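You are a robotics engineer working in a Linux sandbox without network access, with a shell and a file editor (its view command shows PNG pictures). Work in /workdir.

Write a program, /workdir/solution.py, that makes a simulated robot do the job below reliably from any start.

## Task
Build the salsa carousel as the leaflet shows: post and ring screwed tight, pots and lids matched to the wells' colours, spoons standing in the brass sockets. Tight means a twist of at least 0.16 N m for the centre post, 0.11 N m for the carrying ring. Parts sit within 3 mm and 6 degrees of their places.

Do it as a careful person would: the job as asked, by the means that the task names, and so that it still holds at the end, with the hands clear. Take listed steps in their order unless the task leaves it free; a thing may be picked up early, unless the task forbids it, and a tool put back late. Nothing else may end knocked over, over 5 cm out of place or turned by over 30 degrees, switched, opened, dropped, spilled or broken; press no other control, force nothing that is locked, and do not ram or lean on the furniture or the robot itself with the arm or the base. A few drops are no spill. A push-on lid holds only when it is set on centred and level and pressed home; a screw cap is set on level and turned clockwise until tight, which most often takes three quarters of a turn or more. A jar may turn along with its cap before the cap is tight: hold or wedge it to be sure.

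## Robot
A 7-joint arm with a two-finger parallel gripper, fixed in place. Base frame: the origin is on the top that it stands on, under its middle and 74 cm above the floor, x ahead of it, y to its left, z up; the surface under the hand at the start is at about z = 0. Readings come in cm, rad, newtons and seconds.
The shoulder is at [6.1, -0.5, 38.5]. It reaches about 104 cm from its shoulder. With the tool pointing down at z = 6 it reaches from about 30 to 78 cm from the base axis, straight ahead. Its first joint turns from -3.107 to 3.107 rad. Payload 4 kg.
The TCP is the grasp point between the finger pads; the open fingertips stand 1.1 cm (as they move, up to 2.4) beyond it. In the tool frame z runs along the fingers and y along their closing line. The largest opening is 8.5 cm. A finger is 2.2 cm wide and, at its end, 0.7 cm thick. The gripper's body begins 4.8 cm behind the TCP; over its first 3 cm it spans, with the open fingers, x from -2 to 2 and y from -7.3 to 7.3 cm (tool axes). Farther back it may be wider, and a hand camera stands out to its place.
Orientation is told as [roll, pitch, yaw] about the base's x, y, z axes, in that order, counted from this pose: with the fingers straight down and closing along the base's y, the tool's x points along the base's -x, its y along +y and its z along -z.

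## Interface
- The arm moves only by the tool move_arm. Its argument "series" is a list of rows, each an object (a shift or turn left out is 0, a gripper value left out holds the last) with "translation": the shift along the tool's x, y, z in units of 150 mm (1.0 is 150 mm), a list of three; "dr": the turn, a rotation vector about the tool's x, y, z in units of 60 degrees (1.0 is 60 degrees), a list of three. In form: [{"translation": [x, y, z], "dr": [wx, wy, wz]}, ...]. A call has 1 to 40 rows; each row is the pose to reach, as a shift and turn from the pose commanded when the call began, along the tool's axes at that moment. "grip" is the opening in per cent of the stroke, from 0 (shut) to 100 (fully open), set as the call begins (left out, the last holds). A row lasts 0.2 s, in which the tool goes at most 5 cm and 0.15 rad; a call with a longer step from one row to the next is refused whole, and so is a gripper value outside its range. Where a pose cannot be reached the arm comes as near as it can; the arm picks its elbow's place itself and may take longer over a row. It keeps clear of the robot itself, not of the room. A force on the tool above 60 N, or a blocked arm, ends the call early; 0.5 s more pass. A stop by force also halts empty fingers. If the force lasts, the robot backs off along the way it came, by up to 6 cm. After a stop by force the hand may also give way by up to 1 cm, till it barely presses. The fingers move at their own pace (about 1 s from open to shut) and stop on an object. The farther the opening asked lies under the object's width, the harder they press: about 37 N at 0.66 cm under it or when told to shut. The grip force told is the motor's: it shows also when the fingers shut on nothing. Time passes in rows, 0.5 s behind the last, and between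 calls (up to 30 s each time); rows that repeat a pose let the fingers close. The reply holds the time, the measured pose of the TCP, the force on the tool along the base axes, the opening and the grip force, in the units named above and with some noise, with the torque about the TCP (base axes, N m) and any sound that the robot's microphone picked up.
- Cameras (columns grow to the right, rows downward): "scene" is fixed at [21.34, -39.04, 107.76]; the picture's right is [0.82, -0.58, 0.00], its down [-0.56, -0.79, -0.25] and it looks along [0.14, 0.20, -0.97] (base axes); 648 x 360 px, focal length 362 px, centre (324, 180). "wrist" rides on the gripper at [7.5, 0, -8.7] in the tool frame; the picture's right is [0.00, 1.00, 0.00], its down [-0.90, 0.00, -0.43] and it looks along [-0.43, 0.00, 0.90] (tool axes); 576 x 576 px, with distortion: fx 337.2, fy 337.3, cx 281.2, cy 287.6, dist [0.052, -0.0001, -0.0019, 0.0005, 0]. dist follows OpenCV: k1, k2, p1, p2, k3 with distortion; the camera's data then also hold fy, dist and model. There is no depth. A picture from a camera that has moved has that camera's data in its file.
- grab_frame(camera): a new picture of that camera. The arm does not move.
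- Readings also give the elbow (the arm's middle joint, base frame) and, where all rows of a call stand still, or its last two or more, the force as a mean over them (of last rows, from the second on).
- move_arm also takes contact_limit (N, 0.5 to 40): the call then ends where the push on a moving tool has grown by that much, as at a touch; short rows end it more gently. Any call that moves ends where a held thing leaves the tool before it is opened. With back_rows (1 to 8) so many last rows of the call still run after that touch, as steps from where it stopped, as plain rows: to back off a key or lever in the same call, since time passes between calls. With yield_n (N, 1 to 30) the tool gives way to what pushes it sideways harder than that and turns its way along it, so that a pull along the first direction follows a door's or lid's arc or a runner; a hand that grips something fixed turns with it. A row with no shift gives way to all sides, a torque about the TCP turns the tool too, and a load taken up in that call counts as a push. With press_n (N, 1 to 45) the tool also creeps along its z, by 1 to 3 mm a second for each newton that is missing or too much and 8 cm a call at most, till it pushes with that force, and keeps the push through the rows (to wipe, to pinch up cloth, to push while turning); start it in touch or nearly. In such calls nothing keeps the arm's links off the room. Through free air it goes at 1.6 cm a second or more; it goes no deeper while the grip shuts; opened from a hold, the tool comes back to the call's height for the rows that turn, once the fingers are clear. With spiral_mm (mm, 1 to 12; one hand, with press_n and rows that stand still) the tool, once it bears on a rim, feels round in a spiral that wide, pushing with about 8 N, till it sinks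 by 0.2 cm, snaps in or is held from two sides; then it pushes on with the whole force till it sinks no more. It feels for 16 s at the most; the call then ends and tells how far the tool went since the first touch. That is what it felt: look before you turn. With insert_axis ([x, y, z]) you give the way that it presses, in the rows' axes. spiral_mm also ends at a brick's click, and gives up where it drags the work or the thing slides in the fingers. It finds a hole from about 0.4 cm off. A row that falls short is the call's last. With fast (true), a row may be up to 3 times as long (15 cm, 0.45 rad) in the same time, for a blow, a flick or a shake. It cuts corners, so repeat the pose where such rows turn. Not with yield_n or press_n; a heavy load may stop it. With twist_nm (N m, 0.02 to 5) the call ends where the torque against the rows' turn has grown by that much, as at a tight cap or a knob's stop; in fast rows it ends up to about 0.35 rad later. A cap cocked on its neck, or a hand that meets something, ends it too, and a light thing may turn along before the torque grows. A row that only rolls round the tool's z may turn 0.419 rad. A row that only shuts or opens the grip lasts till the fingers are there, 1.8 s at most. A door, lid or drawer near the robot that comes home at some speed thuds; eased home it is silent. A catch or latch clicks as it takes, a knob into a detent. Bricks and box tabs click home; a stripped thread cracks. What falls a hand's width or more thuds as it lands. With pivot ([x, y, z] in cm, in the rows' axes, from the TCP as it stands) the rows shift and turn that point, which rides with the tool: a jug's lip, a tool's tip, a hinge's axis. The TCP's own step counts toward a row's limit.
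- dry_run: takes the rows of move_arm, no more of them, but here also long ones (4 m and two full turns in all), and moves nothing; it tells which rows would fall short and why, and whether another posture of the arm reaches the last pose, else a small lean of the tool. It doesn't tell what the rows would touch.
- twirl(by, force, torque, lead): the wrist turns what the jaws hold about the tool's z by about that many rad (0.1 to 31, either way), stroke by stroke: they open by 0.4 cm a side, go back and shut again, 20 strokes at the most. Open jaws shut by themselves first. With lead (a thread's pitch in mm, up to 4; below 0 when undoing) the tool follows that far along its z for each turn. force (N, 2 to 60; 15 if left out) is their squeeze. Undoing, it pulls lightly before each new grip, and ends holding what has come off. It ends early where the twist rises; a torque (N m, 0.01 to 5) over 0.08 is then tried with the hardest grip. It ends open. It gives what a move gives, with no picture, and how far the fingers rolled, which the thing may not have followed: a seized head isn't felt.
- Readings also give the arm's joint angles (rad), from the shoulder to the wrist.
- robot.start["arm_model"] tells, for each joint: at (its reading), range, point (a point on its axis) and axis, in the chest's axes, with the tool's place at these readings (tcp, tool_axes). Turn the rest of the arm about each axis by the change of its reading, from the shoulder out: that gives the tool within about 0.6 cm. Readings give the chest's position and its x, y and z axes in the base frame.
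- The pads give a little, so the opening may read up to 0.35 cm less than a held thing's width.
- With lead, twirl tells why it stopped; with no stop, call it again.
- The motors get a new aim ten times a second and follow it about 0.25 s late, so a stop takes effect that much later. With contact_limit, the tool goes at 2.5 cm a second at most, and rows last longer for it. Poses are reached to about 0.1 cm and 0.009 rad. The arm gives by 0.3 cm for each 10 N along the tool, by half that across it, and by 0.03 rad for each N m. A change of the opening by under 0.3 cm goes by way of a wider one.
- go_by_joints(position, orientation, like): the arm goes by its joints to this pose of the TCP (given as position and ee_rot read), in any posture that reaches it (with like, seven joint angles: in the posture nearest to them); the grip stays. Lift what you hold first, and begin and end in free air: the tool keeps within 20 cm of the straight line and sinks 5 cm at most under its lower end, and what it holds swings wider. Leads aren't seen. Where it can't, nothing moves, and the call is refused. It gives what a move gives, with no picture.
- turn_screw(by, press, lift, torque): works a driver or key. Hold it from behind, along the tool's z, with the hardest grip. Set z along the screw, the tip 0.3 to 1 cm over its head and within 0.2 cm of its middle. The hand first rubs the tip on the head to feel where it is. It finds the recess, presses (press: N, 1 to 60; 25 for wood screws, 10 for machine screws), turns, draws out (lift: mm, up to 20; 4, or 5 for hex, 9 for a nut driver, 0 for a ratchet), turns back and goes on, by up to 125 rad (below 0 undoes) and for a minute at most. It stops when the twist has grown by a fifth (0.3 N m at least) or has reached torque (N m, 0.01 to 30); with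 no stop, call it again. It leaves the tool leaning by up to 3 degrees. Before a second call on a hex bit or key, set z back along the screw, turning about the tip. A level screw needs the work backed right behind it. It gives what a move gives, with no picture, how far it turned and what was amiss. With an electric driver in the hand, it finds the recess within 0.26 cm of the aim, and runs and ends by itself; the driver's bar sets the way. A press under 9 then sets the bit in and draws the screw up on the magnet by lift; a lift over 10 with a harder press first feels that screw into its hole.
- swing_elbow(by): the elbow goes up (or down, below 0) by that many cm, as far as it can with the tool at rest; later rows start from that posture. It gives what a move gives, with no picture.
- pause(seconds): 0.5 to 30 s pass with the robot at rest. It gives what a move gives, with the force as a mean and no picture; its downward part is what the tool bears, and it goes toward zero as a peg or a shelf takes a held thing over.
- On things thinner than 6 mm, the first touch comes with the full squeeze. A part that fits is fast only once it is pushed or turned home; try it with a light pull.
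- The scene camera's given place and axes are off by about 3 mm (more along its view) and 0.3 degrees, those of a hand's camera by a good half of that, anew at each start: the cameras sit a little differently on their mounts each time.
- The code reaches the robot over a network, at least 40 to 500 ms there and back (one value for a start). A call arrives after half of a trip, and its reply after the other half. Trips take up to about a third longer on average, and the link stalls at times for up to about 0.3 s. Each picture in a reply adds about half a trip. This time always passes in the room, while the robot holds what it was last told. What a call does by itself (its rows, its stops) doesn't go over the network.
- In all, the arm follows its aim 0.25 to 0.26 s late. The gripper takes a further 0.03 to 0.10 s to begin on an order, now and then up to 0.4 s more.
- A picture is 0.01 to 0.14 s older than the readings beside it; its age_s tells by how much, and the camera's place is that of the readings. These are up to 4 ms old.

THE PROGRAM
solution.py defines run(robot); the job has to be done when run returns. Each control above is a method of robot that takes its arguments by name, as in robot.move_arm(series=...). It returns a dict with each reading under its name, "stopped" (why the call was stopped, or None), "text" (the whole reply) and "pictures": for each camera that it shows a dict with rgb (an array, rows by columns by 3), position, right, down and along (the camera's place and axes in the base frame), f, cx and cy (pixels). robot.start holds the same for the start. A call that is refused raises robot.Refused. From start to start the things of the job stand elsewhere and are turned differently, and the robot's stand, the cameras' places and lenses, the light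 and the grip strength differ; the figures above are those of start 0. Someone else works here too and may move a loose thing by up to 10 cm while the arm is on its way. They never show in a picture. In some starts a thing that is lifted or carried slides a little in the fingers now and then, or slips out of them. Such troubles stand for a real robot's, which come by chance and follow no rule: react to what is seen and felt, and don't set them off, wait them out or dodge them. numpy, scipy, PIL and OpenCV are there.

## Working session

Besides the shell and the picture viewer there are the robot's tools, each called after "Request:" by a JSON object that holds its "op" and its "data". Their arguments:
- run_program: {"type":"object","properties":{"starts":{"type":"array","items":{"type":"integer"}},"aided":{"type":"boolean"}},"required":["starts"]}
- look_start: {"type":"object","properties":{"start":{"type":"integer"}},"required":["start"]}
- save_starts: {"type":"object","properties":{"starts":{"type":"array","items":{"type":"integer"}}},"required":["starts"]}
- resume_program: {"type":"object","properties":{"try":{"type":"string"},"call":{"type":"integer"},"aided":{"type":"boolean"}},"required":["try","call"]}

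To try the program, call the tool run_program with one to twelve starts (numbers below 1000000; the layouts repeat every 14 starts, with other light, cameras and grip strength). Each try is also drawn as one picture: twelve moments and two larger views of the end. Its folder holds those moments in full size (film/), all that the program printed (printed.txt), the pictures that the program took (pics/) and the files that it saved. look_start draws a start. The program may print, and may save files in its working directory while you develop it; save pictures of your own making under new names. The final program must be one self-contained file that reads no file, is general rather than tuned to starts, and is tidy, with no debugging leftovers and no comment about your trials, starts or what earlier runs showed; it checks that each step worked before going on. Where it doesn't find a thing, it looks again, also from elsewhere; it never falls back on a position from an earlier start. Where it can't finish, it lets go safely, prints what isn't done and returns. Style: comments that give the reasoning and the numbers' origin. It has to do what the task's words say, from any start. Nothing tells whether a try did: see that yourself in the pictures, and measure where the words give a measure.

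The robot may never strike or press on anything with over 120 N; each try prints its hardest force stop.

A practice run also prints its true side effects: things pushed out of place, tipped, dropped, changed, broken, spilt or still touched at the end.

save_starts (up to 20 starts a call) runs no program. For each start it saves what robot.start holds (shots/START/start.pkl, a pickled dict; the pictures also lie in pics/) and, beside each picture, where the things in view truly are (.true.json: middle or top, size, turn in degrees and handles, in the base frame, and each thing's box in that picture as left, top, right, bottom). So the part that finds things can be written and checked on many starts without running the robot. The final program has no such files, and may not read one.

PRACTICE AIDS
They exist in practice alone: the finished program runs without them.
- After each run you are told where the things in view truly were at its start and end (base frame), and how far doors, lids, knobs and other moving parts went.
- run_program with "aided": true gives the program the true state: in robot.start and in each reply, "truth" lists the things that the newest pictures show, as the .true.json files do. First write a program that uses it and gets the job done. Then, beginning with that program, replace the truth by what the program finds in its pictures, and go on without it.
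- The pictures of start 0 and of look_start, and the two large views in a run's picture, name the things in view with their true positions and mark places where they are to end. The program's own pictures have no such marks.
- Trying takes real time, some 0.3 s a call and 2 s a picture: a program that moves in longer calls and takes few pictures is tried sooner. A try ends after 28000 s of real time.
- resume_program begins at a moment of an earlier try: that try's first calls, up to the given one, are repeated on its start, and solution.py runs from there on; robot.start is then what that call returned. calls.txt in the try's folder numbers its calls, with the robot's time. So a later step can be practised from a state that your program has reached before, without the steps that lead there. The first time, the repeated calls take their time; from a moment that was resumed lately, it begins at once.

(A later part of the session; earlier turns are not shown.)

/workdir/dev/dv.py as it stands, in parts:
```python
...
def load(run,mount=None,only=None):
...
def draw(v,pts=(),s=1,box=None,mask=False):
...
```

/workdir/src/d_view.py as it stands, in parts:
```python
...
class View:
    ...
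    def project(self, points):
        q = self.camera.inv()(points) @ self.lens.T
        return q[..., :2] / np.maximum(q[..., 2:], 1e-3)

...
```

```bash
cd /workdir; for s in 29 33 36 37; do echo == $s; grep -n "DROP\|TRUTH\|PRINT\|search\|  locate\|!!\|PUT_DOWN\|measure_held.*True" runs/019_start$s/log.txt | awk '!/no room/ || c++<1' | cut -c1-200; done
```

```text
== 29
1:PRINT plan A
57:DROP bearing ring at [28.95,26.53,10.81] row 7 of 8
62:PRINT bearing ring: it slipped out of the fingers
76:  search bearing ring  0.82/243 0.84/241 0.81/244 (24 fits) worth 0.81 at [29.16,36.18,0.5] tilt 0    
77:  locate bearing ring    [29.16,36.18,0.0] err [-0.04,0.08,0.0] tilt 0.0/180  
78:  TRUTH bearing ring [([29.2, 36.1, 0.5], 180)]
141:DROP turntable at [14.08,35.21,9.02] row 5 of 14
146:PRINT turntable: it slipped out of the fingers
160:  search turntable  0.92/2676 0.93/2675 0.93/2676 (61 fits) worth 0.93 at [14.26,35.25,1.93] tilt 0    
161:  locate turntable    [14.26,35.25,0.0]   
162:  TRUTH turntable []
213:DROP centre post at [23.36,28.04,9.64] row 13 of 17
218:PRINT centre post: it slipped out of the fingers
231:  search centre post  0.88/285 0.88/285 0.27/236 (23 fits) worth 0.88 at [23.83,27.66,9.12] tilt 0    
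232:  locate centre post    [23.82,27.64,4.35] err [0.03,-0.04,0.12] tilt 0.3/0  
233:  TRUTH centre post [([23.8, 27.7, 9.0], 0)]
397:PRINT loosen centre post [-0.22,-0.21,-0.22,-0.19,-0.16,-0.12,-0.08,-0.13,-0.08,-0.04,-0.01,-0.01]
467:DROP carrying ring at [38.16,29.32,13.4] row 6 of 11
472:PRINT carrying ring: it slipped out of the fingers
487:  search carrying ring  0.90/423 0.90/423 0.89/423 (28 fits) worth 0.89 at [39.94,35.07,0.87] tilt 102    
488:  locate carrying ring    [38.9,32.68,1.42] err [-0.06,-0.03,0.07] yaw 0.4 tilt 102.0/102  
489:  TRUTH carrying ring [([40.0, 35.1, 0.8], 102)]
494:PRINT carrying ring: there is no room for the hand
567:PRINT giving up on the carrying ring
572:PRINT calls 415 pics 64 real 1285 cpu 198
== 33
1:PRINT plan B
362:  !! confirm Trouble('the yellow pot is not where it was') 0.11/283
363:PRINT yellow pot: the yellow pot is not where it was
377:  search yellow pot  0.78/968 0.78/961 0.75/964 (24 fits) worth 0.75 at [31.22,7.52,2.63] tilt 0    
378:  locate yellow pot    [31.22,7.52,0.0] err [0.02,-0.08,0.03] tilt 0.0/0  
379:  TRUTH yellow pot [([50.8, 6.9, 2.6], 0), ([54.4, 20.5, 2.6], 0), ([31.2, 7.6, 2.6], 0)]
401:DROP yellow pot at [42.21,22.54,9.86] row 10 of 15
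406:PRINT yellow pot: it slipped out of the fingers
420:  search yellow pot  0.77/686 0.77/686 0.24/843 (23 fits) worth 0.58 at [45.38,30.57,3.11] tilt 69    
430:  search yellow pot  0.43/444 0.84/498 0.23/813 (23 fits) worth 0.64 at [45.37,30.42,3.06] tilt 72    
440:  search yellow pot  0.51/395 0.81/750 0.25/768 (23 fits) worth 0.59 at [54.23,20.41,4.0] tilt 156    
459:  search yellow pot  0.83/742 0.83/742 0.25/945 (23 fits) worth 0.67 at [45.36,30.55,3.07] tilt 69    
469:  search yellow pot  0.53/358 0.80/754 0.22/790 (23 fits) worth 0.62 at [54.4,20.68,4.79] tilt 175    
470:  locate yellow pot    [54.28,20.89,7.41] err [-0.0,0.18,2.19] tilt 174.7/0  
471:  TRUTH yellow pot [([50.8, 6.9, 2.6], 0), ([54.4, 20.5, 2.6], 0), ([45.4, 30.6, 3.0], 70)]
478:PRINT yellow pot: there is no room for the hand
542:PRINT giving up on the yellow pot
546:PRINT calls 420 pics 68 real 2461 cpu 367
== 36
1:PRINT plan B
372:DROP yellow pot at [37.54,27.81,7.19] row 9 of 11
377:PRINT yellow pot: it slipped out of the fingers
391:  search yellow pot  0.82/938 0.82/938 0.30/892 (23 fits) worth 0.82 at [37.37,27.75,6.81] tilt 0    
392:  locate yellow pot    [37.38,27.76,4.18] err [-0.03,0.05,0.01] tilt 0.4/0  
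393:  TRUTH yellow pot [([54.2, 14.5, 2.6], 0), ([64.0, 17.9, 2.6], 0), ([37.4, 27.7, 6.8], 0)]
448:DROP red pot at [27.95,14.62,12.83] row 16 of 24
453:PRINT red pot: it slipped out of the fingers
467:  search red pot  0.78/932 0.78/926 0.19/182 (23 fits) worth 0.78 at [28.13,14.8,6.79] tilt 1    
468:  locate red pot    [28.17,14.83,4.16] err [0.03,0.1,-0.01] tilt 1.2/0  
469:  TRUTH red pot [([28.1, 14.7, 6.8], 0), ([64.0, 17.9, 2.6], 0), ([33.8, 28.3, 6.2], 0)]
527:DROP green pot at [58.88,18.44,2.95] row 3 of 15
532:PRINT green pot: it slipped out of the fingers
546:  search green pot  0.79/928 0.80/925 0.79/925 (24 fits) worth 0.79 at [57.61,18.66,2.63] tilt 0    
547:  locate green pot    [57.61,18.66,0.0] err [0.01,-0.04,0.03] tilt 0.0/0  
548:  TRUTH green pot [([23.4, 25.6, 6.2], 0), ([57.6, 18.7, 2.6], 0), ([33.8, 28.3, 6.2], 0)]
603:DROP yellow lid at [50.7,29.21,6.48] row 4 of 11
608:PRINT yellow lid: it slipped out of the fingers
622:  search yellow lid  0.99/305 0.99/305 0.75/276 (24 fits) worth 0.75 at [50.91,29.31,1.71] tilt 0    
623:  locate yellow lid    [50.91,29.31,0.0] err [0.01,0.01,-0.09] tilt 0.0/4  
624:  TRUTH yellow lid [([64.0, 37.9, 1.7], 0), ([45.9, 27.0, 1.7], 0), ([50.9, 29.3, 1.8], 4)]
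678:DROP red lid at [48.92,39.07,15.17] row 12 of 38
683:PRINT red lid: it slipped out of the fingers
696:  search red lid  0.77/501 0.77/501 0.28/222 (23 fits) worth 0.63 at [47.07,42.93,1.89] tilt 129    
697:  locate red lid    [47.8,41.81,2.96] err [0.07,0.03,0.09] tilt 128.7/130  
698:  TRUTH red lid [([47.0, 42.9, 1.8], 130), ([45.8, 26.9, 1.7], 0), ([33.9, 28.3, 9.9], 0)]
704:PRINT red lid: there is no room for the hand
777:PRINT giving up on the red lid
781:PRINT calls 569 pics 86 real 1720 cpu 134
== 37
1:PRINT plan B
365:DROP yellow pot at [41.22,20.27,9.44] row 6 of 11
370:PRINT yellow pot: it slipped out of the fingers
384:  search yellow pot  0.45/481 0.61/436 0.22/841 (23 fits) worth 0.61 at [40.53,14.82,3.12] tilt 95    
385:  locate yellow pot    [41.48,17.26,3.34] err [0.03,0.22,0.12] tilt 95.0/90  
386:  TRUTH yellow pot [([53.1, 21.4, 2.6], 0), ([62.8, 11.6, 2.6], 0), ([40.5, 14.6, 3.0], 90)]
400:  !! confirm Trouble('the yellow pot is not where it was') 0.41/144
401:PRINT yellow pot: the yellow pot is not where it was
417:  search yellow pot  0.77/598 0.85/686 0.80/913 (24 fits) worth 0.80 at [53.08,21.44,2.63] tilt 0    
418:  locate yellow pot    [53.08,21.44,0.0] err [-0.02,0.04,0.03] tilt 0.0/0  
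419:  TRUTH yellow pot [([53.1, 21.4, 2.6], 0), ([62.8, 11.6, 2.6], 0), ([40.5, 14.6, 3.0], 90)]
461:  !! confirm Trouble('the red pot is not where it was') 0.08/294
462:PRINT red pot: the red pot is not where it was
476:  search red pot  0.59/418 0.59/394 0.04/947 (23 fits) worth 0.59 at [62.62,11.56,4.21] tilt 149    
486:  search red pot  0.62/247 0.74/290 0.06/679 (23 fits) worth 0.74 at [32.92,29.98,7.78] tilt 154    
496:  search red pot  0.47/867 0.63/581 0.04/655 (23 fits) worth 0.63 at [32.69,29.97,8.21] tilt 166    
497:  locate red pot    [32.59,29.36,10.77] err [-0.01,-0.03,2.01] tilt 166.3/0  
498:  TRUTH red pot [([32.7, 30.0, 6.2], 0), ([62.8, 11.6, 2.6], 0), ([40.5, 14.6, 3.0], 90)]
503:PRINT red pot: there is no room for the hand
576:PRINT giving up on the red pot
580:PRINT calls 432 pics 67 real 1694 cpu 130
```

```bash
cd /workdir/dev; export OMP_NUM_THREADS=1; cat > t14.py <<'E'
from dv import *
# crop views round a point: run, first view number, count, x y z, half size
def crops(run,n0,count,p,h=60,s=2.5):
    V=load(run,only=lambda n:int(n.split('_')[0])>=n0); ims=[]
    for v in list(V.values())[:count]:
        c=np.clip(v.project(np.array(p,float)).astype(int),h,576-h)
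        ims.append(draw(v,[],s,(c[0]-h,c[1]-h,c[0]+h,c[1]+h)))
    return np.hstack(ims)
if __name__=='__main__':
    rows=[crops(*eval(a)) for a in sys.argv[1:]]
    w=max(r.shape[1] for r in rows)
    cv2.imwrite('/tmp/a.png',np.vstack([np.pad(r,((0,0),(0,w-r.shape[1]),(0,0))) for r in rows]))
E
cd ..; sed -n 408,420p runs/019_start33/log.txt | grep look;  sed -n 372,384p runs/019_start37/log.txt | grep look; sed -n 685,696p runs/019_start36/log.txt | grep look; sed -n 474,487p runs/019_start29/log.txt | grep look;  for s in 34 39 40; do echo == $s; grep -n "DROP\|TRUTH\|PRINT\|search\|  locate\|!!\|PUT_DOWN\|measure_held.*True" runs/019_start$s/log.txt | awk '!/no room/ || c++<1' | cut -c1-150; done
```

```text
  c 328 look
  c 330 look
  c 332 look
  c 334 look
  c 302 look
  c 304 look
  c 306 look
  c 308 look
  c 518 look
  c 520 look
  c 522 look
  c 524 look
  c 364 look
  c 366 look
  c 368 look
  c 370 look
== 34
1:PRINT plan B
359:DROP yellow pot at [36.13,27.31,8.01] row 14 of 15
364:PRINT yellow pot: it slipped out of the fingers
378:  search yellow pot  0.79/1027 0.79/1028 0.37/891 (23 fits) worth 0.79 at [35.06,27.89,6.54] tilt 11    
379:  locate yellow pot    [35.53,27.75,3.96] err [-0.04,-0.01,-0.06] tilt 10.6/11  
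380:  TRUTH yellow pot [([55.2, 14.0, 2.6], 0), ([65.5, 20.5, 2.6], 0), ([35.1, 27.9, 6.6], 11)]
435:DROP red pot at [51.62,18.2,5.72] row 4 of 30
440:PRINT red pot: it slipped out of the fingers
454:  search red pot  0.72/886 0.72/886 0.70/883 (24 fits) worth 0.70 at [51.25,18.48,2.63] tilt 0    
455:  locate red pot    [51.25,18.48,0.0] err [-0.05,-0.02,0.03] tilt 0.0/0  
456:  TRUTH red pot [([51.3, 18.5, 2.6], 0), ([65.5, 20.5, 2.6], 0), ([35.0, 27.8, 6.2], 0)]
513:DROP green pot at [60.19,20.81,3.27] row 3 of 15
518:PRINT green pot: it slipped out of the fingers
532:  search green pot  0.68/925 0.68/925 0.68/922 (24 fits) worth 0.68 at [59.94,20.68,2.63] tilt 0    
533:  locate green pot    [59.94,20.68,0.0] err [-0.06,-0.02,0.03] tilt 0.0/0  
534:  TRUTH green pot [([24.5, 25.2, 6.2], 0), ([60.0, 20.7, 2.6], 0), ([34.9, 27.8, 6.2], 0)]
590:DROP yellow lid at [45.11,32.55,7.07] row 5 of 11
595:PRINT yellow lid: it slipped out of the fingers
609:  search yellow lid  0.95/318 0.96/318 0.96/318 (24 fits) worth 0.96 at [44.84,32.65,1.71] tilt 0    
610:  locate yellow lid    [44.84,32.65,0.0] err [-0.06,0.05,0.01] tilt 0.0/0  
611:  TRUTH yellow lid [([68.4, 31.5, 1.7], 0), ([45.8, 22.1, 1.7], 0), ([44.9, 32.6, 1.7], 0)]
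666:DROP red lid at [25.47,27.0,11.98] row 38 of 40
671:PRINT red lid: it slipped out of the fingers
687:  search red lid  0.40/352 0.47/381 0.30/312 (23 fits) worth 0.47 at [25.46,26.48,8.6] tilt 43    
697:  search red lid  0.79/278 0.79/278 0.34/298 (23 fits) worth 0.79 at [25.41,26.52,10.38] tilt 4    
707:  search red lid  0.45/421 0.52/360 0.25/287 (23 fits) worth 0.52 at [23.92,25.08,5.7] tilt 160    
727:  search red lid  0.45/293 0.74/23 0.46/22 (23 fits) worth 0.28 at [46.68,49.23,2.91] tilt 109    
738:  search red lid  0.31/435 0.41/403 0.00/0 (23 fits) worth 0.19 at [44.48,49.5,2.42] tilt 93    
739:  !! locate Missing('the red lid is not to be seen') 
740:  TRUTH red lid [([25.4, 26.5, 10.5], 0), ([45.8, 22.1, 1.7], 0), ([34.9, 27.8, 9.9], 0)]
741:PRINT red lid: the red lid is not to be seen
755:  search red lid  0.42/332 0.57/172 0.29/353 (23 fits) worth 0.57 at [24.52,25.28,7.49] tilt 16    
765:  search red lid  0.85/280 0.85/280 0.33/297 (23 fits) worth 0.85 at [25.35,26.52,10.49] tilt 0    
775:  search red lid  0.89/393 0.89/393 0.29/319 (23 fits) worth 0.89 at [25.36,26.53,10.56] tilt 1    
776:  locate red lid    [25.36,26.51,8.85] err [-0.04,0.03,0.06] tilt 0.5/0  
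777:  TRUTH red lid [([25.4, 26.5, 10.5], 0), ([45.8, 22.1, 1.7], 0), ([34.9, 27.8, 9.9], 0)]
844:DROP green lid at [45.64,17.16,2.87] row 3 of 17
849:PRINT green lid: it slipped out of the fingers
863:  search green lid  0.85/324 0.85/324 0.84/323 (24 fits) worth 0.84 at [45.62,17.18,1.71] tilt 0    
864:  locate green lid    [45.62,17.18,0.0] err [0.02,-0.02,0.01] tilt 0.0/0  
865:  TRUTH green lid [([24.7, 25.1, 9.9], 0), ([45.6, 17.2, 1.7], 0), ([34.9, 27.8, 9.9], 0)]
903:PRINT done
908:PRINT calls 679 pics 134 real 3499 cpu 474
== 39
1:PRINT plan C
351:PRINT yellow pot: it slipped out of the fingers
365:  search yellow pot  0.86/949 0.86/949 0.86/952 (24 fits) worth 0.86 at [45.58,19.48,2.63] tilt 0    
366:  locate yellow pot    [45.58,19.48,0.0] err [-0.02,-0.02,0.03] tilt 0.0/0  
367:  TRUTH yellow pot [([54.9, 15.6, 2.6], 0), ([63.6, 17.1, 2.6], 0), ([45.6, 19.5, 2.6], 0)]
478:  !! confirm Trouble('the yellow lid is not where it was') 0.07/82
479:PRINT yellow lid: the yellow lid is not where it was
494:  search yellow lid  0.96/339 0.97/340 0.97/340 (24 fits) worth 0.97 at [52.68,27.4,1.71] tilt 0    
495:  locate yellow lid    [52.68,27.4,0.0] err [-0.02,-0.0,0.01] tilt 0.0/0  
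496:  TRUTH yellow lid [([68.4, 31.4, 1.7], 0), ([45.7, 29.5, 1.7], 0), ([52.7, 27.4, 1.7], 0)]
642:DROP spoon 1 at [45.38,40.29,5.77] row 7 of 30
647:PRINT spoon 1: it slipped out of the fingers
661:  search spoon 1  0.82/334 0.84/334 0.84/334 (38 fits) worth 0.84 at [43.97,31.69,0.63] tilt 89    
662:  locate spoon 1    [45.55,37.08,0.54] err [-0.07,-0.2,0.12] yaw -86.8 tilt 89.1/90  
663:  TRUTH spoon 1 [([44.1, 32.1, 0.5], 90), ([58.7, 39.9, 6.0], 0), ([64.6, 40.8, 6.0], 0)]
676:PRINT spoon 1: the fingers met something
691:  search spoon 1  0.82/350 0.84/351 0.83/352 (38 fits) worth 0.83 at [44.0,31.78,0.63] tilt 89    
692:  locate spoon 1    [45.56,37.17,0.48] err [-0.04,-0.11,0.12] yaw -82.5 tilt 88.5/90  
693:  TRUTH spoon 1 [([44.1, 32.1, 0.5], 90), ([58.7, 39.9, 6.0], 0), ([64.6, 40.8, 6.0], 0)]
706:PRINT spoon 1: the fingers met something
721:  search spoon 1  0.82/351 0.83/351 0.82/349 (38 fits) worth 0.82 at [43.97,31.7,0.66] tilt 89    
722:  locate spoon 1    [45.55,37.09,0.6] err [-0.07,-0.19,0.16] yaw -88.2 tilt 89.4/90  
723:  TRUTH spoon 1 [([44.1, 32.1, 0.5], 90), ([58.7, 39.9, 6.0], 0), ([64.6, 40.8, 6.0], 0)]
736:PRINT spoon 1: the fingers met something
750:  search spoon 1  0.80/350 0.82/356 0.82/356 (38 fits) worth 0.82 at [43.97,31.7,0.62] tilt 90    
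751:  locate spoon 1    [45.54,37.09,0.59] err [-0.07,-0.19,0.12] yaw -92.4 tilt 89.7/90  
752:  TRUTH spoon 1 [([44.1, 32.1, 0.5], 90), ([58.7, 39.9, 6.0], 0), ([64.6, 40.8, 6.0], 0)]
775:PUT_DOWN spoon 1
794:  search spoon 1  0.85/345 0.85/345 0.85/346 (38 fits) worth 0.85 at [53.08,19.88,0.59] tilt 90    
795:  locate spoon 1    [55.28,14.71,0.56] err [-0.03,0.09,0.09] yaw -30.0 tilt 89.7/90  
796:  TRUTH spoon 1 [([53.2, 19.6, 0.5], 90), ([58.7, 39.9, 6.0], 0), ([64.6, 40.8, 6.0], 0)]
809:PRINT spoon 1: the fingers met something
825:  search spoon 1  0.87/338 0.87/338 0.86/338 (38 fits) worth 0.86 at [53.08,19.86,0.59] tilt 89    
826:  locate spoon 1    [55.27,14.69,0.51] err [-0.03,0.06,0.08] yaw -1.7 tilt 89.2/90  
827:  TRUTH spoon 1 [([53.2, 19.6, 0.5], 90), ([58.7, 39.9, 6.0], 0), ([64.6, 40.8, 6.0], 0)]
844:PRINT spoon 1: the fingers met something
860:  search spoon 1  0.86/340 0.86/340 0.84/340 (38 fits) worth 0.84 at [53.15,19.74,0.63] tilt 90    
861:  locate spoon 1    [55.34,14.57,0.67] err [0.03,-0.06,0.13] yaw 102.7 tilt 90.4/90  
862:  TRUTH spoon 1 [([53.2, 19.6, 0.5], 90), ([58.7, 39.9, 6.0], 0), ([64.6, 40.8, 6.0], 0)]
874:PRINT spoon 1: there is no room for the hand
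902:PRINT giving up on the spoon 1
907:PRINT calls 658 pics 125 real 3948 cpu 654
== 40
1:PRINT plan C
558:DROP spoon 1 at [46.53,38.06,6.07] row 4 of 24
563:PRINT spoon 1: it slipped out of the fingers
578:  search spoon 1  0.87/341 0.87/340 0.86/339 (38 fits) worth 0.86 at [44.51,31.48,0.68] tilt 87    
579:  locate spoon 1    [46.18,36.83,0.35] err [-0.02,-0.11,0.17] yaw 129.0 tilt 86.7/90  
580:  TRUTH spoon 1 [([44.6, 31.8, 0.5], 90), ([55.8, 37.9, 6.0], 0), ([61.8, 38.0, 6.0], 0)]
601:PRINT spoon 1: it keeps changing its place
627:PRINT spoon 1: it keeps changing its place
651:PRINT spoon 1: the fingers met something
666:  search spoon 1  0.80/353 0.91/368 0.90/365 (38 fits) worth 0.90 at [44.51,31.5,0.62] tilt 89    
667:  locate spoon 1    [46.16,36.86,0.48] err [-0.03,-0.1,0.11] yaw 86.0 tilt 88.6/90  
668:  TRUTH spoon 1 [([44.6, 31.8, 0.5], 90), ([55.8, 37.9, 6.0], 0), ([61.8, 38.0, 6.0], 0)]
684:PRINT spoon 1: the fingers met something
699:  search spoon 1  0.80/355 0.90/364 0.90/364 (38 fits) worth 0.90 at [44.58,31.68,0.58] tilt 90    
700:  locate spoon 1    [46.22,37.05,0.57] err [0.04,0.09,0.08] yaw 89.5 tilt 89.9/90  
701:  TRUTH spoon 1 [([44.6, 31.8, 0.5], 90), ([55.8, 37.9, 6.0], 0), ([61.8, 38.0, 6.0], 0)]
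714:PRINT spoon 1: the fingers met something
729:  search spoon 1  0.84/353 0.89/363 0.89/363 (38 fits) worth 0.89 at [44.59,31.71,0.58] tilt 90    
730:  locate spoon 1    [46.23,37.08,0.55] err [0.05,0.11,0.08] yaw 88.4 tilt 89.7/90  
731:  TRUTH spoon 1 [([44.6, 31.8, 0.5], 90), ([55.8, 37.9, 6.0], 0), ([61.8, 38.0, 6.0], 0)]
744:PRINT spoon 1: the fingers met something
759:  search spoon 1  0.85/353 0.90/362 0.90/362 (38 fits) worth 0.90 at [44.59,31.7,0.61] tilt 90    
760:  locate spoon 1    [46.23,37.07,0.61] err [0.05,0.11,0.11] yaw 89.9 tilt 90.0/90  
761:  TRUTH spoon 1 [([44.6, 31.8, 0.5], 90), ([55.8, 37.9, 6.0], 0), ([61.8, 38.0, 6.0], 0)]
781:PUT_DOWN spoon 1
800:  search spoon 1  0.85/352 0.91/358 0.91/358 (38 fits) worth 0.91 at [55.97,18.11,0.59] tilt 89    
801:  locate spoon 1    [57.94,12.84,0.51] err [-0.05,0.0,0.09] yaw 87.7 tilt 89.2/90  
802:  TRUTH spoon 1 [([56.1, 17.9, 0.5], 90), ([55.8, 37.9, 6.0], 0), ([61.8, 38.0, 6.0], 0)]
819:PUT_DOWN spoon 1
902:DROP spoon 2 at [30.19,16.19,11.76] row 17 of 20
907:PRINT spoon 2: it slipped out of the fingers
921:  search spoon 2  0.56/166 0.79/188 0.79/188 (38 fits) worth 0.73 at [29.76,16.46,9.98] tilt 1    
922:  locate spoon 2    [29.78,16.6,4.36] err [-0.04,-0.04,0.16] yaw 2.8 tilt 1.4/1  
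923:  TRUTH spoon 2 [([25.7, 32.3, 9.6], 0), ([29.8, 16.5, 9.6], 1), ([61.8, 38.0, 6.0], 0)]
982:DROP spoon 3 at [40.65,28.69,9.85] row 12 of 15
987:PRINT spoon 3: it slipped out of the fingers
1001:  search spoon 3  0.88/224 0.88/224 0.85/225 (39 fits) worth 0.85 at [40.38,28.67,5.62] tilt 0    
1002:  locate spoon 3    [40.38,28.67,0.0] err [-0.02,-0.03,0.0] yaw 0.2 tilt 0.0/0  
1003:  TRUTH spoon 3 [([25.7, 32.3, 9.6], 0), ([26.5, 19.6, 9.6], 0), ([40.4, 28.7, 5.4], 0)]
1039:PRINT done
1044:PRINT calls 754 pics 143 real 4041 cpu 690
```

```bash
cd /workdir/dev; export OMP_NUM_THREADS=1; python t14.py "'019_start33',328,4,(45.4,30.6,3)" "'019_start37',302,4,(40.5,14.6,3)" "'019_start36',518,4,(47,42,2),100,1.5" "'019_start29',364,4,(40,35,1),120,1.25"; cd ..; sed -n 664,677p runs/019_start39/log.txt | cut -c1-220;  sed -n 753,783p runs/019_start39/log.txt | cut -c1-220; sed -n 800,809p runs/019_start39/log.txt | cut -c1-220
```

```text
  c 493 swing 0 {'by': 2.7} [42.68,37.96,23.89] [0.0,0.0,1.84] F [0.0,0.7,0.8] T 0.01 w 1.02 j [0.3,-0.2,1.0,-1.9] t 987.0  
  c 494 move_ 6  [25.05,30.38,21.87] [0.0,0.4,2.23] F [0.4,-0.3,-0.1] T 0.01 w 1.02 j [0.4,0.2,0.9,-2.2] t 989.1  
  c 495 look
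  confirm turntable  0.92/347  [29.1,25.15,2.8] err [-0.1,-0.05,0.03] yaw -0.0 tilt 0.0/0  
TAKE spoon 1
  c 496 move_ 1 {'grip': 25.9} [25.08,30.41,21.85] [0.0,0.4,2.23] F [0.2,0.0,0.2] T -0.01 w 2.19 j [0.4,0.2,0.9,-2.2] t 991.2  
  c 497 move_ 21  [43.88,31.39,14.95] [-0.0,0.0,-1.85] F [-0.2,-0.5,0.1] T 0.0 w 2.19 j [-0.4,0.4,0.8,0.3] t 996.3  
  c 498 move_ 2  [44.02,31.36,9.64] [-0.0,0.0,-1.86] F [0.7,0.0,0.5] T -0.03 w 2.19 j [-0.4,0.4,0.7,0.2] t 998.3  
  c 499 look
  confirm spoon 1  0.76/105 0.81/107 0.75/109 (9 fits)  [45.57,37.08,0.48] err [-0.05,-0.21,0.06] yaw -83.8 tilt 89.1/90  
  c 500 move_ 2  [43.37,31.44,5.98] [0.11,-0.0,-1.86] F [-0.3,0.4,-0.4] T -0.02 w 2.19 j [-0.2,0.5,0.5,0.1] t 1001.3  
  c 501 move_ 2 {'contact_limit': 4} [43.65,31.33,2.56] [0.11,-0.0,-1.86] F [-0.9,-0.1,0.8] T 0.01 w 2.19 j [-0.1,0.6,0.4,0.0] t 1003.9 STOP row 2: the force on the tool changed by as much as was asked; the commanded pos
PRINT spoon 1: the fingers met something
RECOVER 
  c 555 swing 0 {'by': 2.7} [42.92,37.41,23.85] [0.0,0.0,-0.13] F [0.4,-0.2,0.2] T -0.03 w 3.19 j [-0.3,0.2,1.0,2.1] t 1202.0  
  c 556 move_ 6  [35.27,22.17,21.91] [0.0,0.4,-0.46] F [0.4,0.1,-0.2] T -0.02 w 3.19 j [-0.4,-0.1,1.0,2.3] t 1204.0  
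  c 557 look
  confirm turntable  0.92/400  [29.15,25.15,2.8] err [-0.05,0.05,0.03] yaw -0.2 tilt 0.0/0  
TAKE spoon 1
  c 558 move_ 1 {'grip': 25.9} [35.31,22.2,21.9] [0.0,0.4,-0.46] F [-0.4,0.1,0.1] T 0.02 w 2.22 j [-0.4,-0.1,1.0,2.3] t 1206.0  
  c 559 move_ 13  [43.85,31.24,15.01] [-0.0,-0.0,-1.85] F [-0.3,-0.7,-0.9] T -0.01 w 2.22 j [0.2,-0.2,0.7,0.8] t 1209.5  
  c 560 move_ 2  [43.84,31.38,9.46] [0.0,-0.0,-1.86] F [0.1,-0.8,0.2] T -0.02 w 2.22 j [0.2,-0.3,0.6,0.8] t 1210.8  
  c 561 look
  confirm spoon 1  0.72/110 0.80/106 0.68/125 (9 fits)  [45.56,37.08,0.45] err [-0.05,-0.2,-0.03] yaw 79.3 tilt 89.7/90  
  c 562 move_ 1 {'grip': 25.9} [43.81,31.4,9.53] [0.0,0.0,-1.86] F [-0.1,-0.1,0.1] T -0.03 w 2.22 j [0.2,-0.3,0.6,0.8] t 1212.8  
  c 563 look
  confirm spoon 1  0.79/107 0.79/107 0.71/110 (9 fits)  [45.57,37.08,0.44] err [-0.04,-0.2,-0.03] yaw 78.2 tilt 89.7/90  
  c 564 move_ 2  [43.8,31.26,6.09] [0.0,-0.0,-1.86] F [0.3,0.5,-0.7] T 0.02 w 2.22 j [0.2,-0.3,0.5,0.8] t 1215.1  
  c 565 move_ 2 {'contact_limit': 4} [43.79,31.33,2.62] [-0.0,0.0,-1.85] F [0.3,-0.6,-0.9] T -0.01 w 2.22 j [0.1,-0.3,0.5,0.8] t 1217.4  
  c 566 look
  confirm spoon 1  0.89/101 0.89/101 0.69/109 (9 fits)  [45.58,37.08,0.41] err [-0.02,-0.21,-0.06] yaw 41.8 tilt 89.7/90  
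  c 567 move_ 1  [43.98,31.22,2.6] [-0.02,0.0,-1.85] F [0.4,-0.4,-0.1] T 0.02 w 2.22 j [0.2,-0.3,0.5,0.9] t 1219.3  
  c 568 move_ 1  [43.98,31.25,2.62] [-0.02,0.0,-1.85] F [0.1,0.2,0.0] T 0.0 w 2.22 j [0.2,-0.3,0.5,0.9] t 1220.4  
  c 569 move_ 1 {'grip': 0.0} [43.89,31.3,2.56] [-0.02,0.0,-1.85] F [0.2,-0.1,0.0] T 0.0 w 0.98 j [0.2,-0.3,0.5,0.9] t 1221.8  
LIFT spoon 1
  c 570 move_ 5  [43.92,31.33,5.78] [-0.02,0.0,-1.85] F [-0.4,0.5,0.7] T 0.01 w 0.98 j [0.2,-0.3,0.6,0.9] t 1223.7  
PUT_DOWN spoon 1
  c 571 look
  measure_held spoon 1 False 0.88/55  [45.52,37.13,3.69] err [-0.08,-0.16,-0.06] yaw 26.9 tilt 89.5/90 hand [6.04,0.0,2.12][-1.0,-0.0,-0.011] 
  c 572 move_ 22  [52.88,20.4,5.47] [-0.0,0.01,1.97] F [-0.2,0.3,0.3] T -0.02 w 0.98 j [0.7,-0.9,0.8,-0.9] t 1229.9  
  c 573 move_ 12 {'contact_limit': 4} [52.87,20.43,2.48] [-0.0,0.01,1.97] F [-0.5,0.4,1.0] T -0.02 w 0.98 j [0.7,-1.0,0.8,-0.8] t 1232.7 STOP row 10: the force on the tool changed by as much as was asked; the commanded p
LET_GO spoon 1
  c 574 move_ 1 {'grip': 23.3} [52.86,20.45,2.48] [-0.0,0.01,1.97] F [0.3,0.2,0.2] T 0.0 w 2.04 j [0.7,-1.0,0.8,-0.8] t 1233.9  
  c 575 move_ 3  [52.8,20.46,8.49] [-0.0,0.01,1.97] F [-0.3,0.3,-0.4] T -0.03 w 2.04 j [0.8,-0.9,0.9,-0.9] t 1235.4  
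LOCATE spoon 1
  c 588 move_ 18  [50.6,25.64,15.26] [0.0,0.8,1.97] F [-0.1,0.1,0.4] T 0.04 w 2.24 j [0.8,0.0,1.1,-2.0] t 1295.9  
  c 589 move_ 3  [50.6,25.58,7.42] [0.0,0.8,1.98] F [0.4,-0.4,-0.6] T 0.02 w 2.24 j [0.7,0.0,1.1,-2.0] t 1297.4  
  c 590 look
  confirm spoon 1  0.82/103 0.92/100 0.76/116 (9 fits)  [55.25,14.7,0.46] err [-0.06,0.07,-0.01] yaw 92.2 tilt 89.7/90  
  c 591 move_ 1 {'grip': 25.9} [50.61,25.6,7.4] [0.0,0.8,1.98] F [0.2,0.0,-0.1] T 0.03 w 2.24 j [0.7,0.0,1.1,-2.0] t 1299.3  
  c 592 look
  confirm spoon 1  0.91/100 0.91/100 0.77/123 (9 fits)  [55.25,14.7,0.58] err [-0.06,0.07,0.11] yaw 90.8 tilt 89.7/90  
  c 593 move_ 3  [50.64,22.94,5.17] [-0.33,0.77,1.73] F [-0.6,-0.7,0.4] T -0.02 w 2.24 j [0.8,-0.0,0.7,-2.2] t 1301.9  
  c 594 move_ 2 {'contact_limit': 4} [52.05,20.94,2.75] [-0.33,0.77,1.74] F [0.6,0.0,0.1] T 0.01 w 2.24 j [0.8,-0.0,0.7,-2.2] t 1304.5 STOP row 2: the force on the tool changed by as much as was asked; the commanded pose
PRINT spoon 1: the fingers met something
```

View /tmp/a.png

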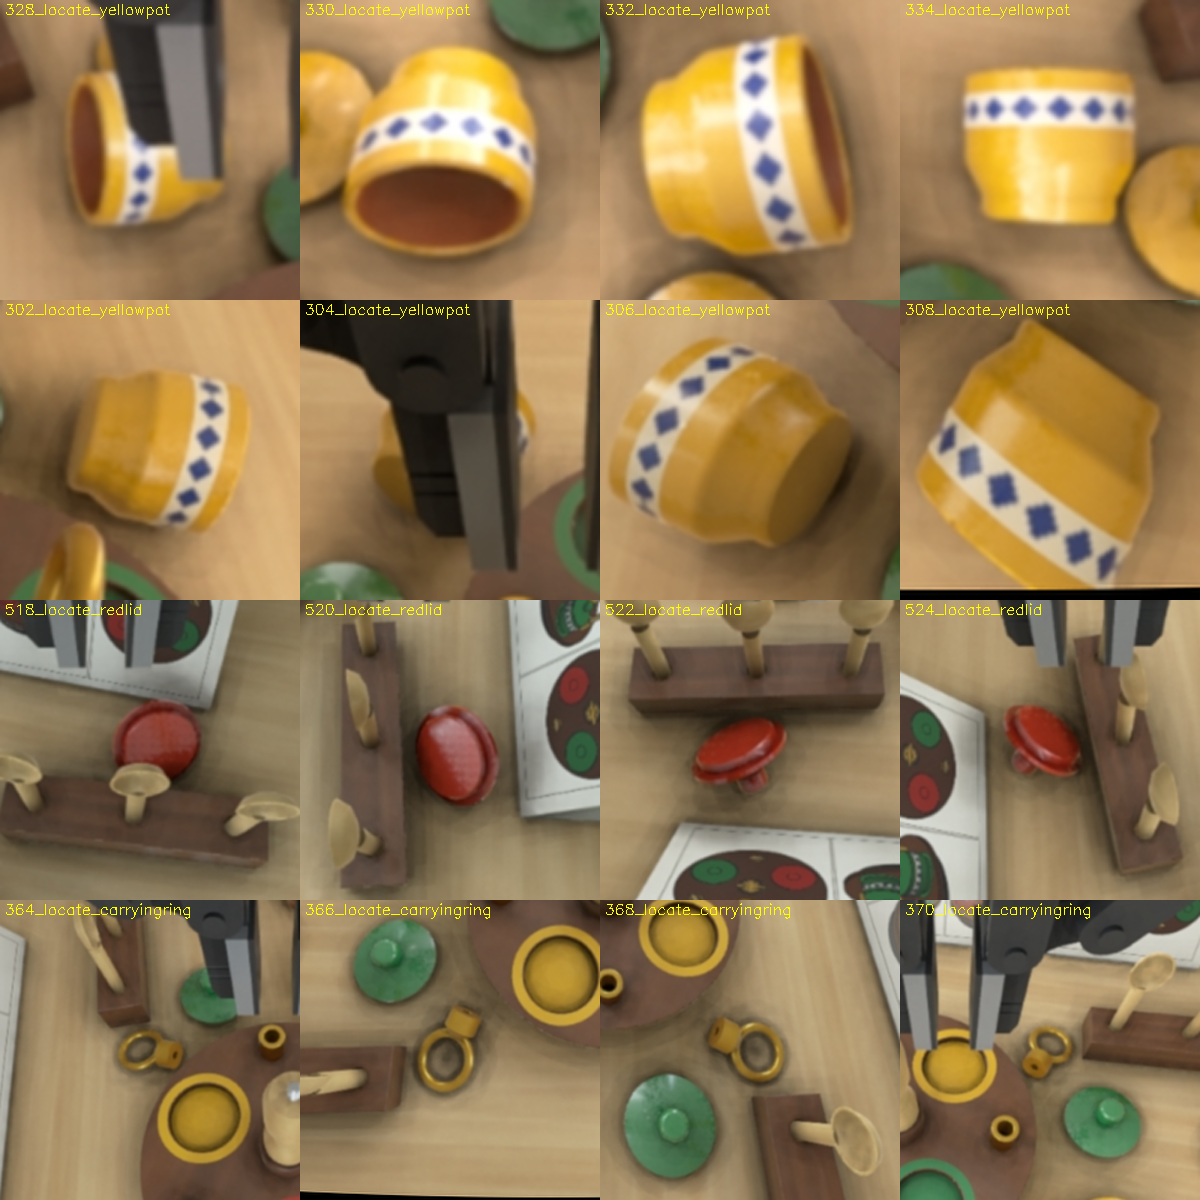

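```bash
cd /workdir; sed -n 866,876p runs/019_start39/log.txt | cut -c1-200; sed -n 803,872p runs/019_start40/log.txt | cut -c1-190; sed -n 50,62p runs/019_start41/log.txt | cut -c1-200
```

```text
TAKE spoon 1
  c 635 move_ 1 {'grip': 25.9} [35.26,22.19,21.94] [0.0,0.4,-0.46] F [0.2,-0.0,-0.3] T -0.02 w 2.25 j [-0.9,0.3,1.0,1.9] t 1446.0  
  c 636 swing 0 {'by': 4.6} [35.22,22.18,21.93] [0.0,0.4,-0.46] F [0.7,-0.1,0.8] T 0.02 w 2.25 j [-0.3,-0.2,1.0,2.4] t 1448.3  
  c 637 move_ 19  [42.73,24.37,15.56] [0.19,-0.17,-2.4] F [0.4,-0.1,0.5] T -0.01 w 2.25 j [0.5,-0.2,0.9,0.3] t 1453.0  
  c 638 move_ 19  [50.71,25.52,15.24] [-0.0,0.8,1.97] F [-0.1,0.0,0.0] T 0.0 w 2.25 j [1.3,-0.5,1.2,-1.6] t 1457.6  
  c 639 move_ 3  [50.72,25.49,7.61] [0.0,0.8,1.98] F [0.1,-0.3,0.3] T 0.02 w 2.25 j [1.2,-0.6,1.2,-1.6] t 1459.8  
  c 640 look
  confirm spoon 1  0.80/103 0.83/103 0.81/114 (9 fits)  [55.3,14.55,0.25] err [-0.0,-0.08,-0.28] yaw 85.2 tilt 90.4/90  
PRINT spoon 1: there is no room for the hand
RECOVER 
  c 641 move_ 1 {'grip': 38.2} [50.73,25.56,7.59] [0.0,0.8,1.98] F [-0.2,-0.0,0.1] T 0.04 w 3.22 j [1.2,-0.6,1.2,-1.6] t 1462.0  
TAKE spoon 1
  c 589 move_ 1 {'grip': 25.9} [55.87,14.25,23.87] [-0.0,-0.0,-0.64] F [-0.1,-0.3,0.1] T 0.01 w 2.15 j [-0.5,0.4,1.0,1.9] t 1099.1  
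  c 590 move_ 18  [55.02,19.22,16.73] [0.38,-0.14,-2.54] F [0.1,0.3,0.0] T 0.0 w 2.15 j [0.2,0.3,1.0,-0.1] t 1103.3  
  c 591 move_ 18  [53.9,23.96,15.29] [-0.0,0.8,1.93] F [-0.3,0.6,-0.1] T 0.01 w 2.15 j [0.8,-0.0,1.2,-1.9] t 1107.6  
  c 592 move_ 3  [53.71,23.93,7.57] [0.0,0.8,1.93] F [-0.6,-0.5,0.2] T -0.01 w 2.15 j [0.8,-0.1,1.1,-2.0] t 1108.8  
  c 593 look
  confirm spoon 1  0.86/101 0.87/105 0.73/121 (9 fits)  [57.91,12.83,0.46] err [-0.08,-0.01,0.03] yaw 88.4 tilt 89.2/90  
  c 594 move_ 2  [54.79,21.76,5.14] [0.12,0.79,2.01] F [0.7,0.5,0.3] T 0.0 w 2.15 j [0.8,-0.1,1.1,-1.9] t 1110.3  
  c 595 move_ 2 {'contact_limit': 4} [55.59,19.25,2.74] [0.12,0.79,2.01] F [0.2,-0.8,0.5] T -0.01 w 2.15 j [0.8,-0.1,1.0,-1.9] t 1112.5  
  c 596 look
  confirm spoon 1  0.79/95 0.82/92 0.81/94 (9 fits)  [57.92,12.84,0.49] err [-0.07,-0.0,0.07] yaw 88.3 tilt 89.2/90  
  c 597 move_ 1  [55.69,19.29,2.7] [0.1,0.8,2.0] F [0.4,-0.2,0.1] T 0.0 w 2.15 j [0.8,-0.1,1.0,-1.9] t 1113.8  
  c 598 move_ 1  [55.68,19.28,2.59] [0.1,0.8,2.0] F [0.7,0.6,1.0] T -0.01 w 2.15 j [0.8,-0.1,1.0,-1.9] t 1114.6  
  c 599 move_ 1 {'grip': 0.0} [55.67,19.29,2.62] [0.1,0.8,2.0] F [0.2,0.0,0.1] T -0.02 w 0.97 j [0.8,-0.1,1.0,-1.9] t 1116.0  
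LIFT spoon 1
  c 600 move_ 4  [55.71,19.21,5.69] [0.1,0.8,2.0] F [-0.3,0.4,0.1] T 0.0 w 0.97 j [0.8,-0.1,1.0,-1.9] t 1117.4  
PUT_DOWN spoon 1
  c 601 look
  measure_held spoon 1 False 0.87/46  [57.95,12.74,3.5] err [-0.03,-0.0,-0.01] yaw 86.9 tilt 89.0/90 hand [3.19,0.02,6.47][-0.684,0.0,-0.729] 
SET_IN spoon 1
  c 602 move_ 1  [55.74,19.31,6.1] [0.1,0.8,2.0] F [-0.4,-0.2,1.1] T 0.03 w 0.97 j [0.8,-0.1,1.0,-1.9] t 1119.0  
  c 603 move_ 15  [42.21,34.2,13.88] [0.76,-0.04,-2.67] F [-0.1,-0.2,0.0] T 0.01 w 0.97 j [0.3,0.3,1.3,-0.7] t 1122.8  
  c 604 move_ 15  [24.37,34.11,17.58] [-0.0,-0.75,-1.01] F [-0.5,-0.1,-0.2] T -0.02 w 0.97 j [-0.1,0.5,1.4,0.4] t 1126.4  
  c 605 move_ 1  [24.41,34.08,16.54] [0.0,-0.76,-1.0] F [0.5,0.1,0.4] T 0.02 w 0.97 j [-0.1,0.5,1.3,0.4] t 1127.2  
  c 606 look
  measure_held spoon 1 False 0.83/46  [25.58,32.2,9.68] err [0.07,-0.07,0.08] yaw 10.0 tilt 0.2/1 hand [3.18,0.02,6.47][-0.684,0.0,-0.73] 
  confirm turntable  0.93/393  [29.7,26.09,2.8] err [-0.0,-0.01,0.03] yaw 0.1 tilt 0.0/0  
  c 607 move_ 2 {'contact_limit': 5} [24.49,34.01,13.92] [0.0,-0.76,-1.0] F [0.2,0.7,-0.1] T -0.02 w 0.97 j [-0.1,0.5,1.3,0.3] t 1129.4  
  c 608 move_ 1  [24.49,33.97,14.05] [0.0,-0.76,-1.0] F [0.4,0.2,-1.2] T -0.03 w 0.97 j [-0.1,0.5,1.3,0.3] t 1130.2  
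  c 609 move_ 1  [24.49,33.97,14.03] [-0.0,-0.76,-1.0] F [0.7,0.6,-0.2] T 0.0 w 0.97 j [-0.1,0.5,1.3,0.3] t 1131.0  
  c 610 move_ 10 {'contact_limit': 5} [24.41,33.96,11.08] [0.0,-0.75,-1.0] F [0.6,-0.1,3.9] T -0.01 w 0.97 j [-0.1,0.6,1.2,0.3] t 1133.8 STOP row 10: the force on the tool changed by as much
LET_GO spoon 1
  c 611 move_ 1 {'grip': 23.2} [24.43,33.95,10.97] [-0.0,-0.75,-1.0] F [-0.1,0.1,0.7] T -0.05 w 1.93 j [-0.1,0.6,1.2,0.3] t 1134.8  
  c 612 move_ 3  [22.2,37.41,15.36] [-0.0,-0.75,-1.0] F [-0.4,0.0,-0.4] T 0.01 w 1.97 j [-0.1,0.5,1.4,0.4] t 1136.1  
TAKE spoon 1
  c 613 move_ 1 {'grip': 30.6} [22.21,37.4,15.34] [-0.0,-0.75,-1.0] F [-0.1,-0.2,-0.0] T 0.03 w 2.65 j [-0.1,0.5,1.4,0.4] t 1137.1  
  c 614 move_ 1  [22.13,37.3,16.52] [-0.0,-0.75,-1.0] F [-0.4,0.6,-0.5] T -0.01 w 2.65 j [-0.1,0.5,1.4,0.4] t 1138.0  
  c 615 move_ 13  [26.73,33.6,21.81] [-0.0,-0.24,-2.28] F [0.7,0.9,0.2] T -0.01 w 2.65 j [-0.0,-0.0,1.1,-0.1] t 1141.2  
  c 616 look
  confirm spoon 1  0.89/454 0.89/454 0.56/80 (10 fits)  [25.49,32.25,4.2] err [-0.01,-0.05,0.0] yaw 1.6 tilt 0.0/0  
  c 617 move_ 2  [26.26,32.72,18.39] [-0.0,-0.25,-2.43] F [-0.4,0.4,0.3] T -0.03 w 2.65 j [0.0,-0.1,1.0,-0.2] t 1143.1  
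  c 618 move_ 2 {'contact_limit': 4} [25.48,32.29,15.09] [-0.0,-0.25,-2.43] F [0.3,-0.1,-0.2] T -0.03 w 2.65 j [-0.0,-0.1,0.9,-0.2] t 1145.1  
  c 619 look
  confirm spoon 1  0.92/410 0.92/410 0.59/104 (10 fits)  [25.48,32.22,4.2] err [-0.02,-0.08,0.0] yaw 0.7 tilt 0.0/0  
  c 620 move_ 1  [25.47,32.17,15.07] [-0.0,-0.25,-2.44] F [0.4,-0.3,0.2] T -0.05 w 2.65 j [-0.0,-0.1,0.9,-0.2] t 1146.7  
  c 621 move_ 1  [25.4,32.28,15.08] [-0.0,-0.25,-2.44] F [-0.2,0.5,0.5] T 0.01 w 2.65 j [-0.0,-0.1,0.9,-0.2] t 1147.5  
  c 622 move_ 1 {'grip': 0.0} [25.4,32.28,15.07] [-0.0,-0.25,-2.45] F [0.0,0.2,0.1] T 0.0 w 0.78 j [-0.0,-0.1,0.9,-0.2] t 1148.7  
LIFT spoon 1
  c 623 move_ 5  [25.43,32.26,18.32] [-0.0,-0.25,-2.45] F [0.2,0.3,-0.1] T 0.01 w 0.78 j [-0.0,-0.1,0.9,-0.2] t 1150.3  
SET_IN spoon 1
  c 624 move_ 1  [25.56,32.26,20.62] [-0.0,-0.25,-2.45] F [0.3,0.7,-0.3] T -0.01 w 0.78 j [0.0,-0.1,1.0,-0.2] t 1151.3  
  c 625 move_ 1  [25.63,32.17,20.56] [-0.0,-0.25,-2.54] F [0.0,-0.5,-0.3] T 0.02 w 0.78 j [0.0,-0.1,1.0,-0.3] t 1152.1  
  c 626 look
  measure_held spoon 1 False 0.71/75  [25.58,32.06,9.63] err [-0.07,-0.13,-0.07] yaw 0.3 tilt 0.5/0 hand [2.63,0.08,10.61][-0.241,-0.0,-0.971] 
  confirm turntable  0.91/432  [29.72,26.1,2.8] err [0.02,0.0,0.03] yaw 0.4 tilt 0.0/0  
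  c 627 move_ 2 {'contact_limit': 5} [25.5,32.21,17.9] [0.01,-0.24,-2.54] F [0.6,-0.7,-0.4] T 0.06 w 0.78 j [0.0,-0.1,0.9,-0.3] t 1154.3  
  c 628 move_ 1  [25.44,32.27,18.04] [0.0,-0.24,-2.54] F [-0.6,0.6,0.5] T 0.02 w 0.78 j [0.0,-0.1,0.9,-0.3] t 1155.2  
  c 629 move_ 1  [25.45,32.26,18.05] [-0.0,-0.24,-2.54] F [0.1,0.0,-1.3] T 0.02 w 0.78 j [0.0,-0.1,0.9,-0.3] t 1156.0  
  c 630 move_ 10 {'contact_limit': 5} [25.54,32.32,15.01] [-0.0,-0.24,-2.54] F [-0.1,-0.3,3.5] T 0.01 w 0.78 j [0.0,-0.1,0.8,-0.2] t 1158.8 STOP row 10: the force on the tool changed by as m
LET_GO spoon 1
  c 631 move_ 1 {'grip': 20.9} [25.44,32.28,14.88] [-0.0,-0.24,-2.54] F [0.1,0.0,0.8] T 0.0 w 1.76 j [0.0,-0.1,0.8,-0.2] t 1159.8  
  c 632 move_ 3  [26.74,33.16,20.79] [-0.0,-0.24,-2.54] F [0.0,-0.5,-0.1] T 0.04 w 1.76 j [0.0,-0.1,1.0,-0.3] t 1161.0  
VERIFY spoon 1
  c 633 look
  confirm turntable  0.92/460  [29.69,26.1,2.8] err [-0.01,0.0,0.03] yaw 0.4 tilt 0.0/0  
  seated spoon 1 False 0.82/71 0.89/70 0.89/70 (9 fits) misfit 1.19 off [-0.01,-0.25,0.16] [25.62,32.28,4.2] err [-0.08,-0.02,0.0] yaw -1.6 tilt 0.0/0  
  c 634 move_ 1  [26.71,33.12,21.17] [-0.0,-0.24,-2.54] F [0.9,0.3,0.4] T -0.01 w 1.76 j [0.0,-0.1,1.0,-0.3] t 1162.8  
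  c 635 move_ 16  [25.35,32.68,23.91] [0.0,0.0,2.03] F [0.6,-0.3,-0.2] T 0.0 w 1.76 j [0.5,-0.3,0.8,-1.8] t 1166.7  
  c 636 look
  c 637 move_ 13  [25.22,32.23,23.91] [0.0,0.0,-2.86] F [-0.6,-0.2,-0.1] T 0.01 w 1.76 j [0.2,-0.1,0.8,-0.7] t 1170.3  
  c 30 move_ 1 {'grip': 0.0} [21.01,41.89,2.33] [0.0,-0.0,2.36] F [0.1,-0.1,-0.2] T -0.02 w 4.68 j [0.3,-0.6,0.4,-1.5] t 77.0  
LIFT bearing ring
  c 31 move_ 2  [21.03,41.9,3.15] [-0.0,0.0,2.36] F [0.6,0.2,-0.5] T 0.01 w 4.68 j [0.3,-0.6,0.4,-1.5] t 78.4  
SET_IN bearing ring
  c 32 move_ 1  [21.03,41.87,5.39] [-0.0,-0.0,2.36] F [-0.8,-0.9,-1.8] T 0.03 w 4.68 j [0.3,-0.6,0.5,-1.5] t 79.8  
  c 33 move_ 15  [27.99,27.97,13.18] [0.0,-0.0,-2.36] F [1.1,-0.3,-1.1] T -0.03 w 4.68 j [-0.1,0.1,0.4,-0.3] t 83.6  
  c 34 look
  measure_held bearing ring False 0.92/66  [28.05,27.97,10.86] err [0.04,-0.03,0.06] tilt 0.3/0 hand [0.0,0.06,2.28][0.0,0.0,-1.0] 
  !! confirm Trouble('the foot is not where it was') 0.15/173
PRINT bearing ring: the foot is not where it was
RECOVER 
PUT_DOWN bearing ring
  c 35 look
```

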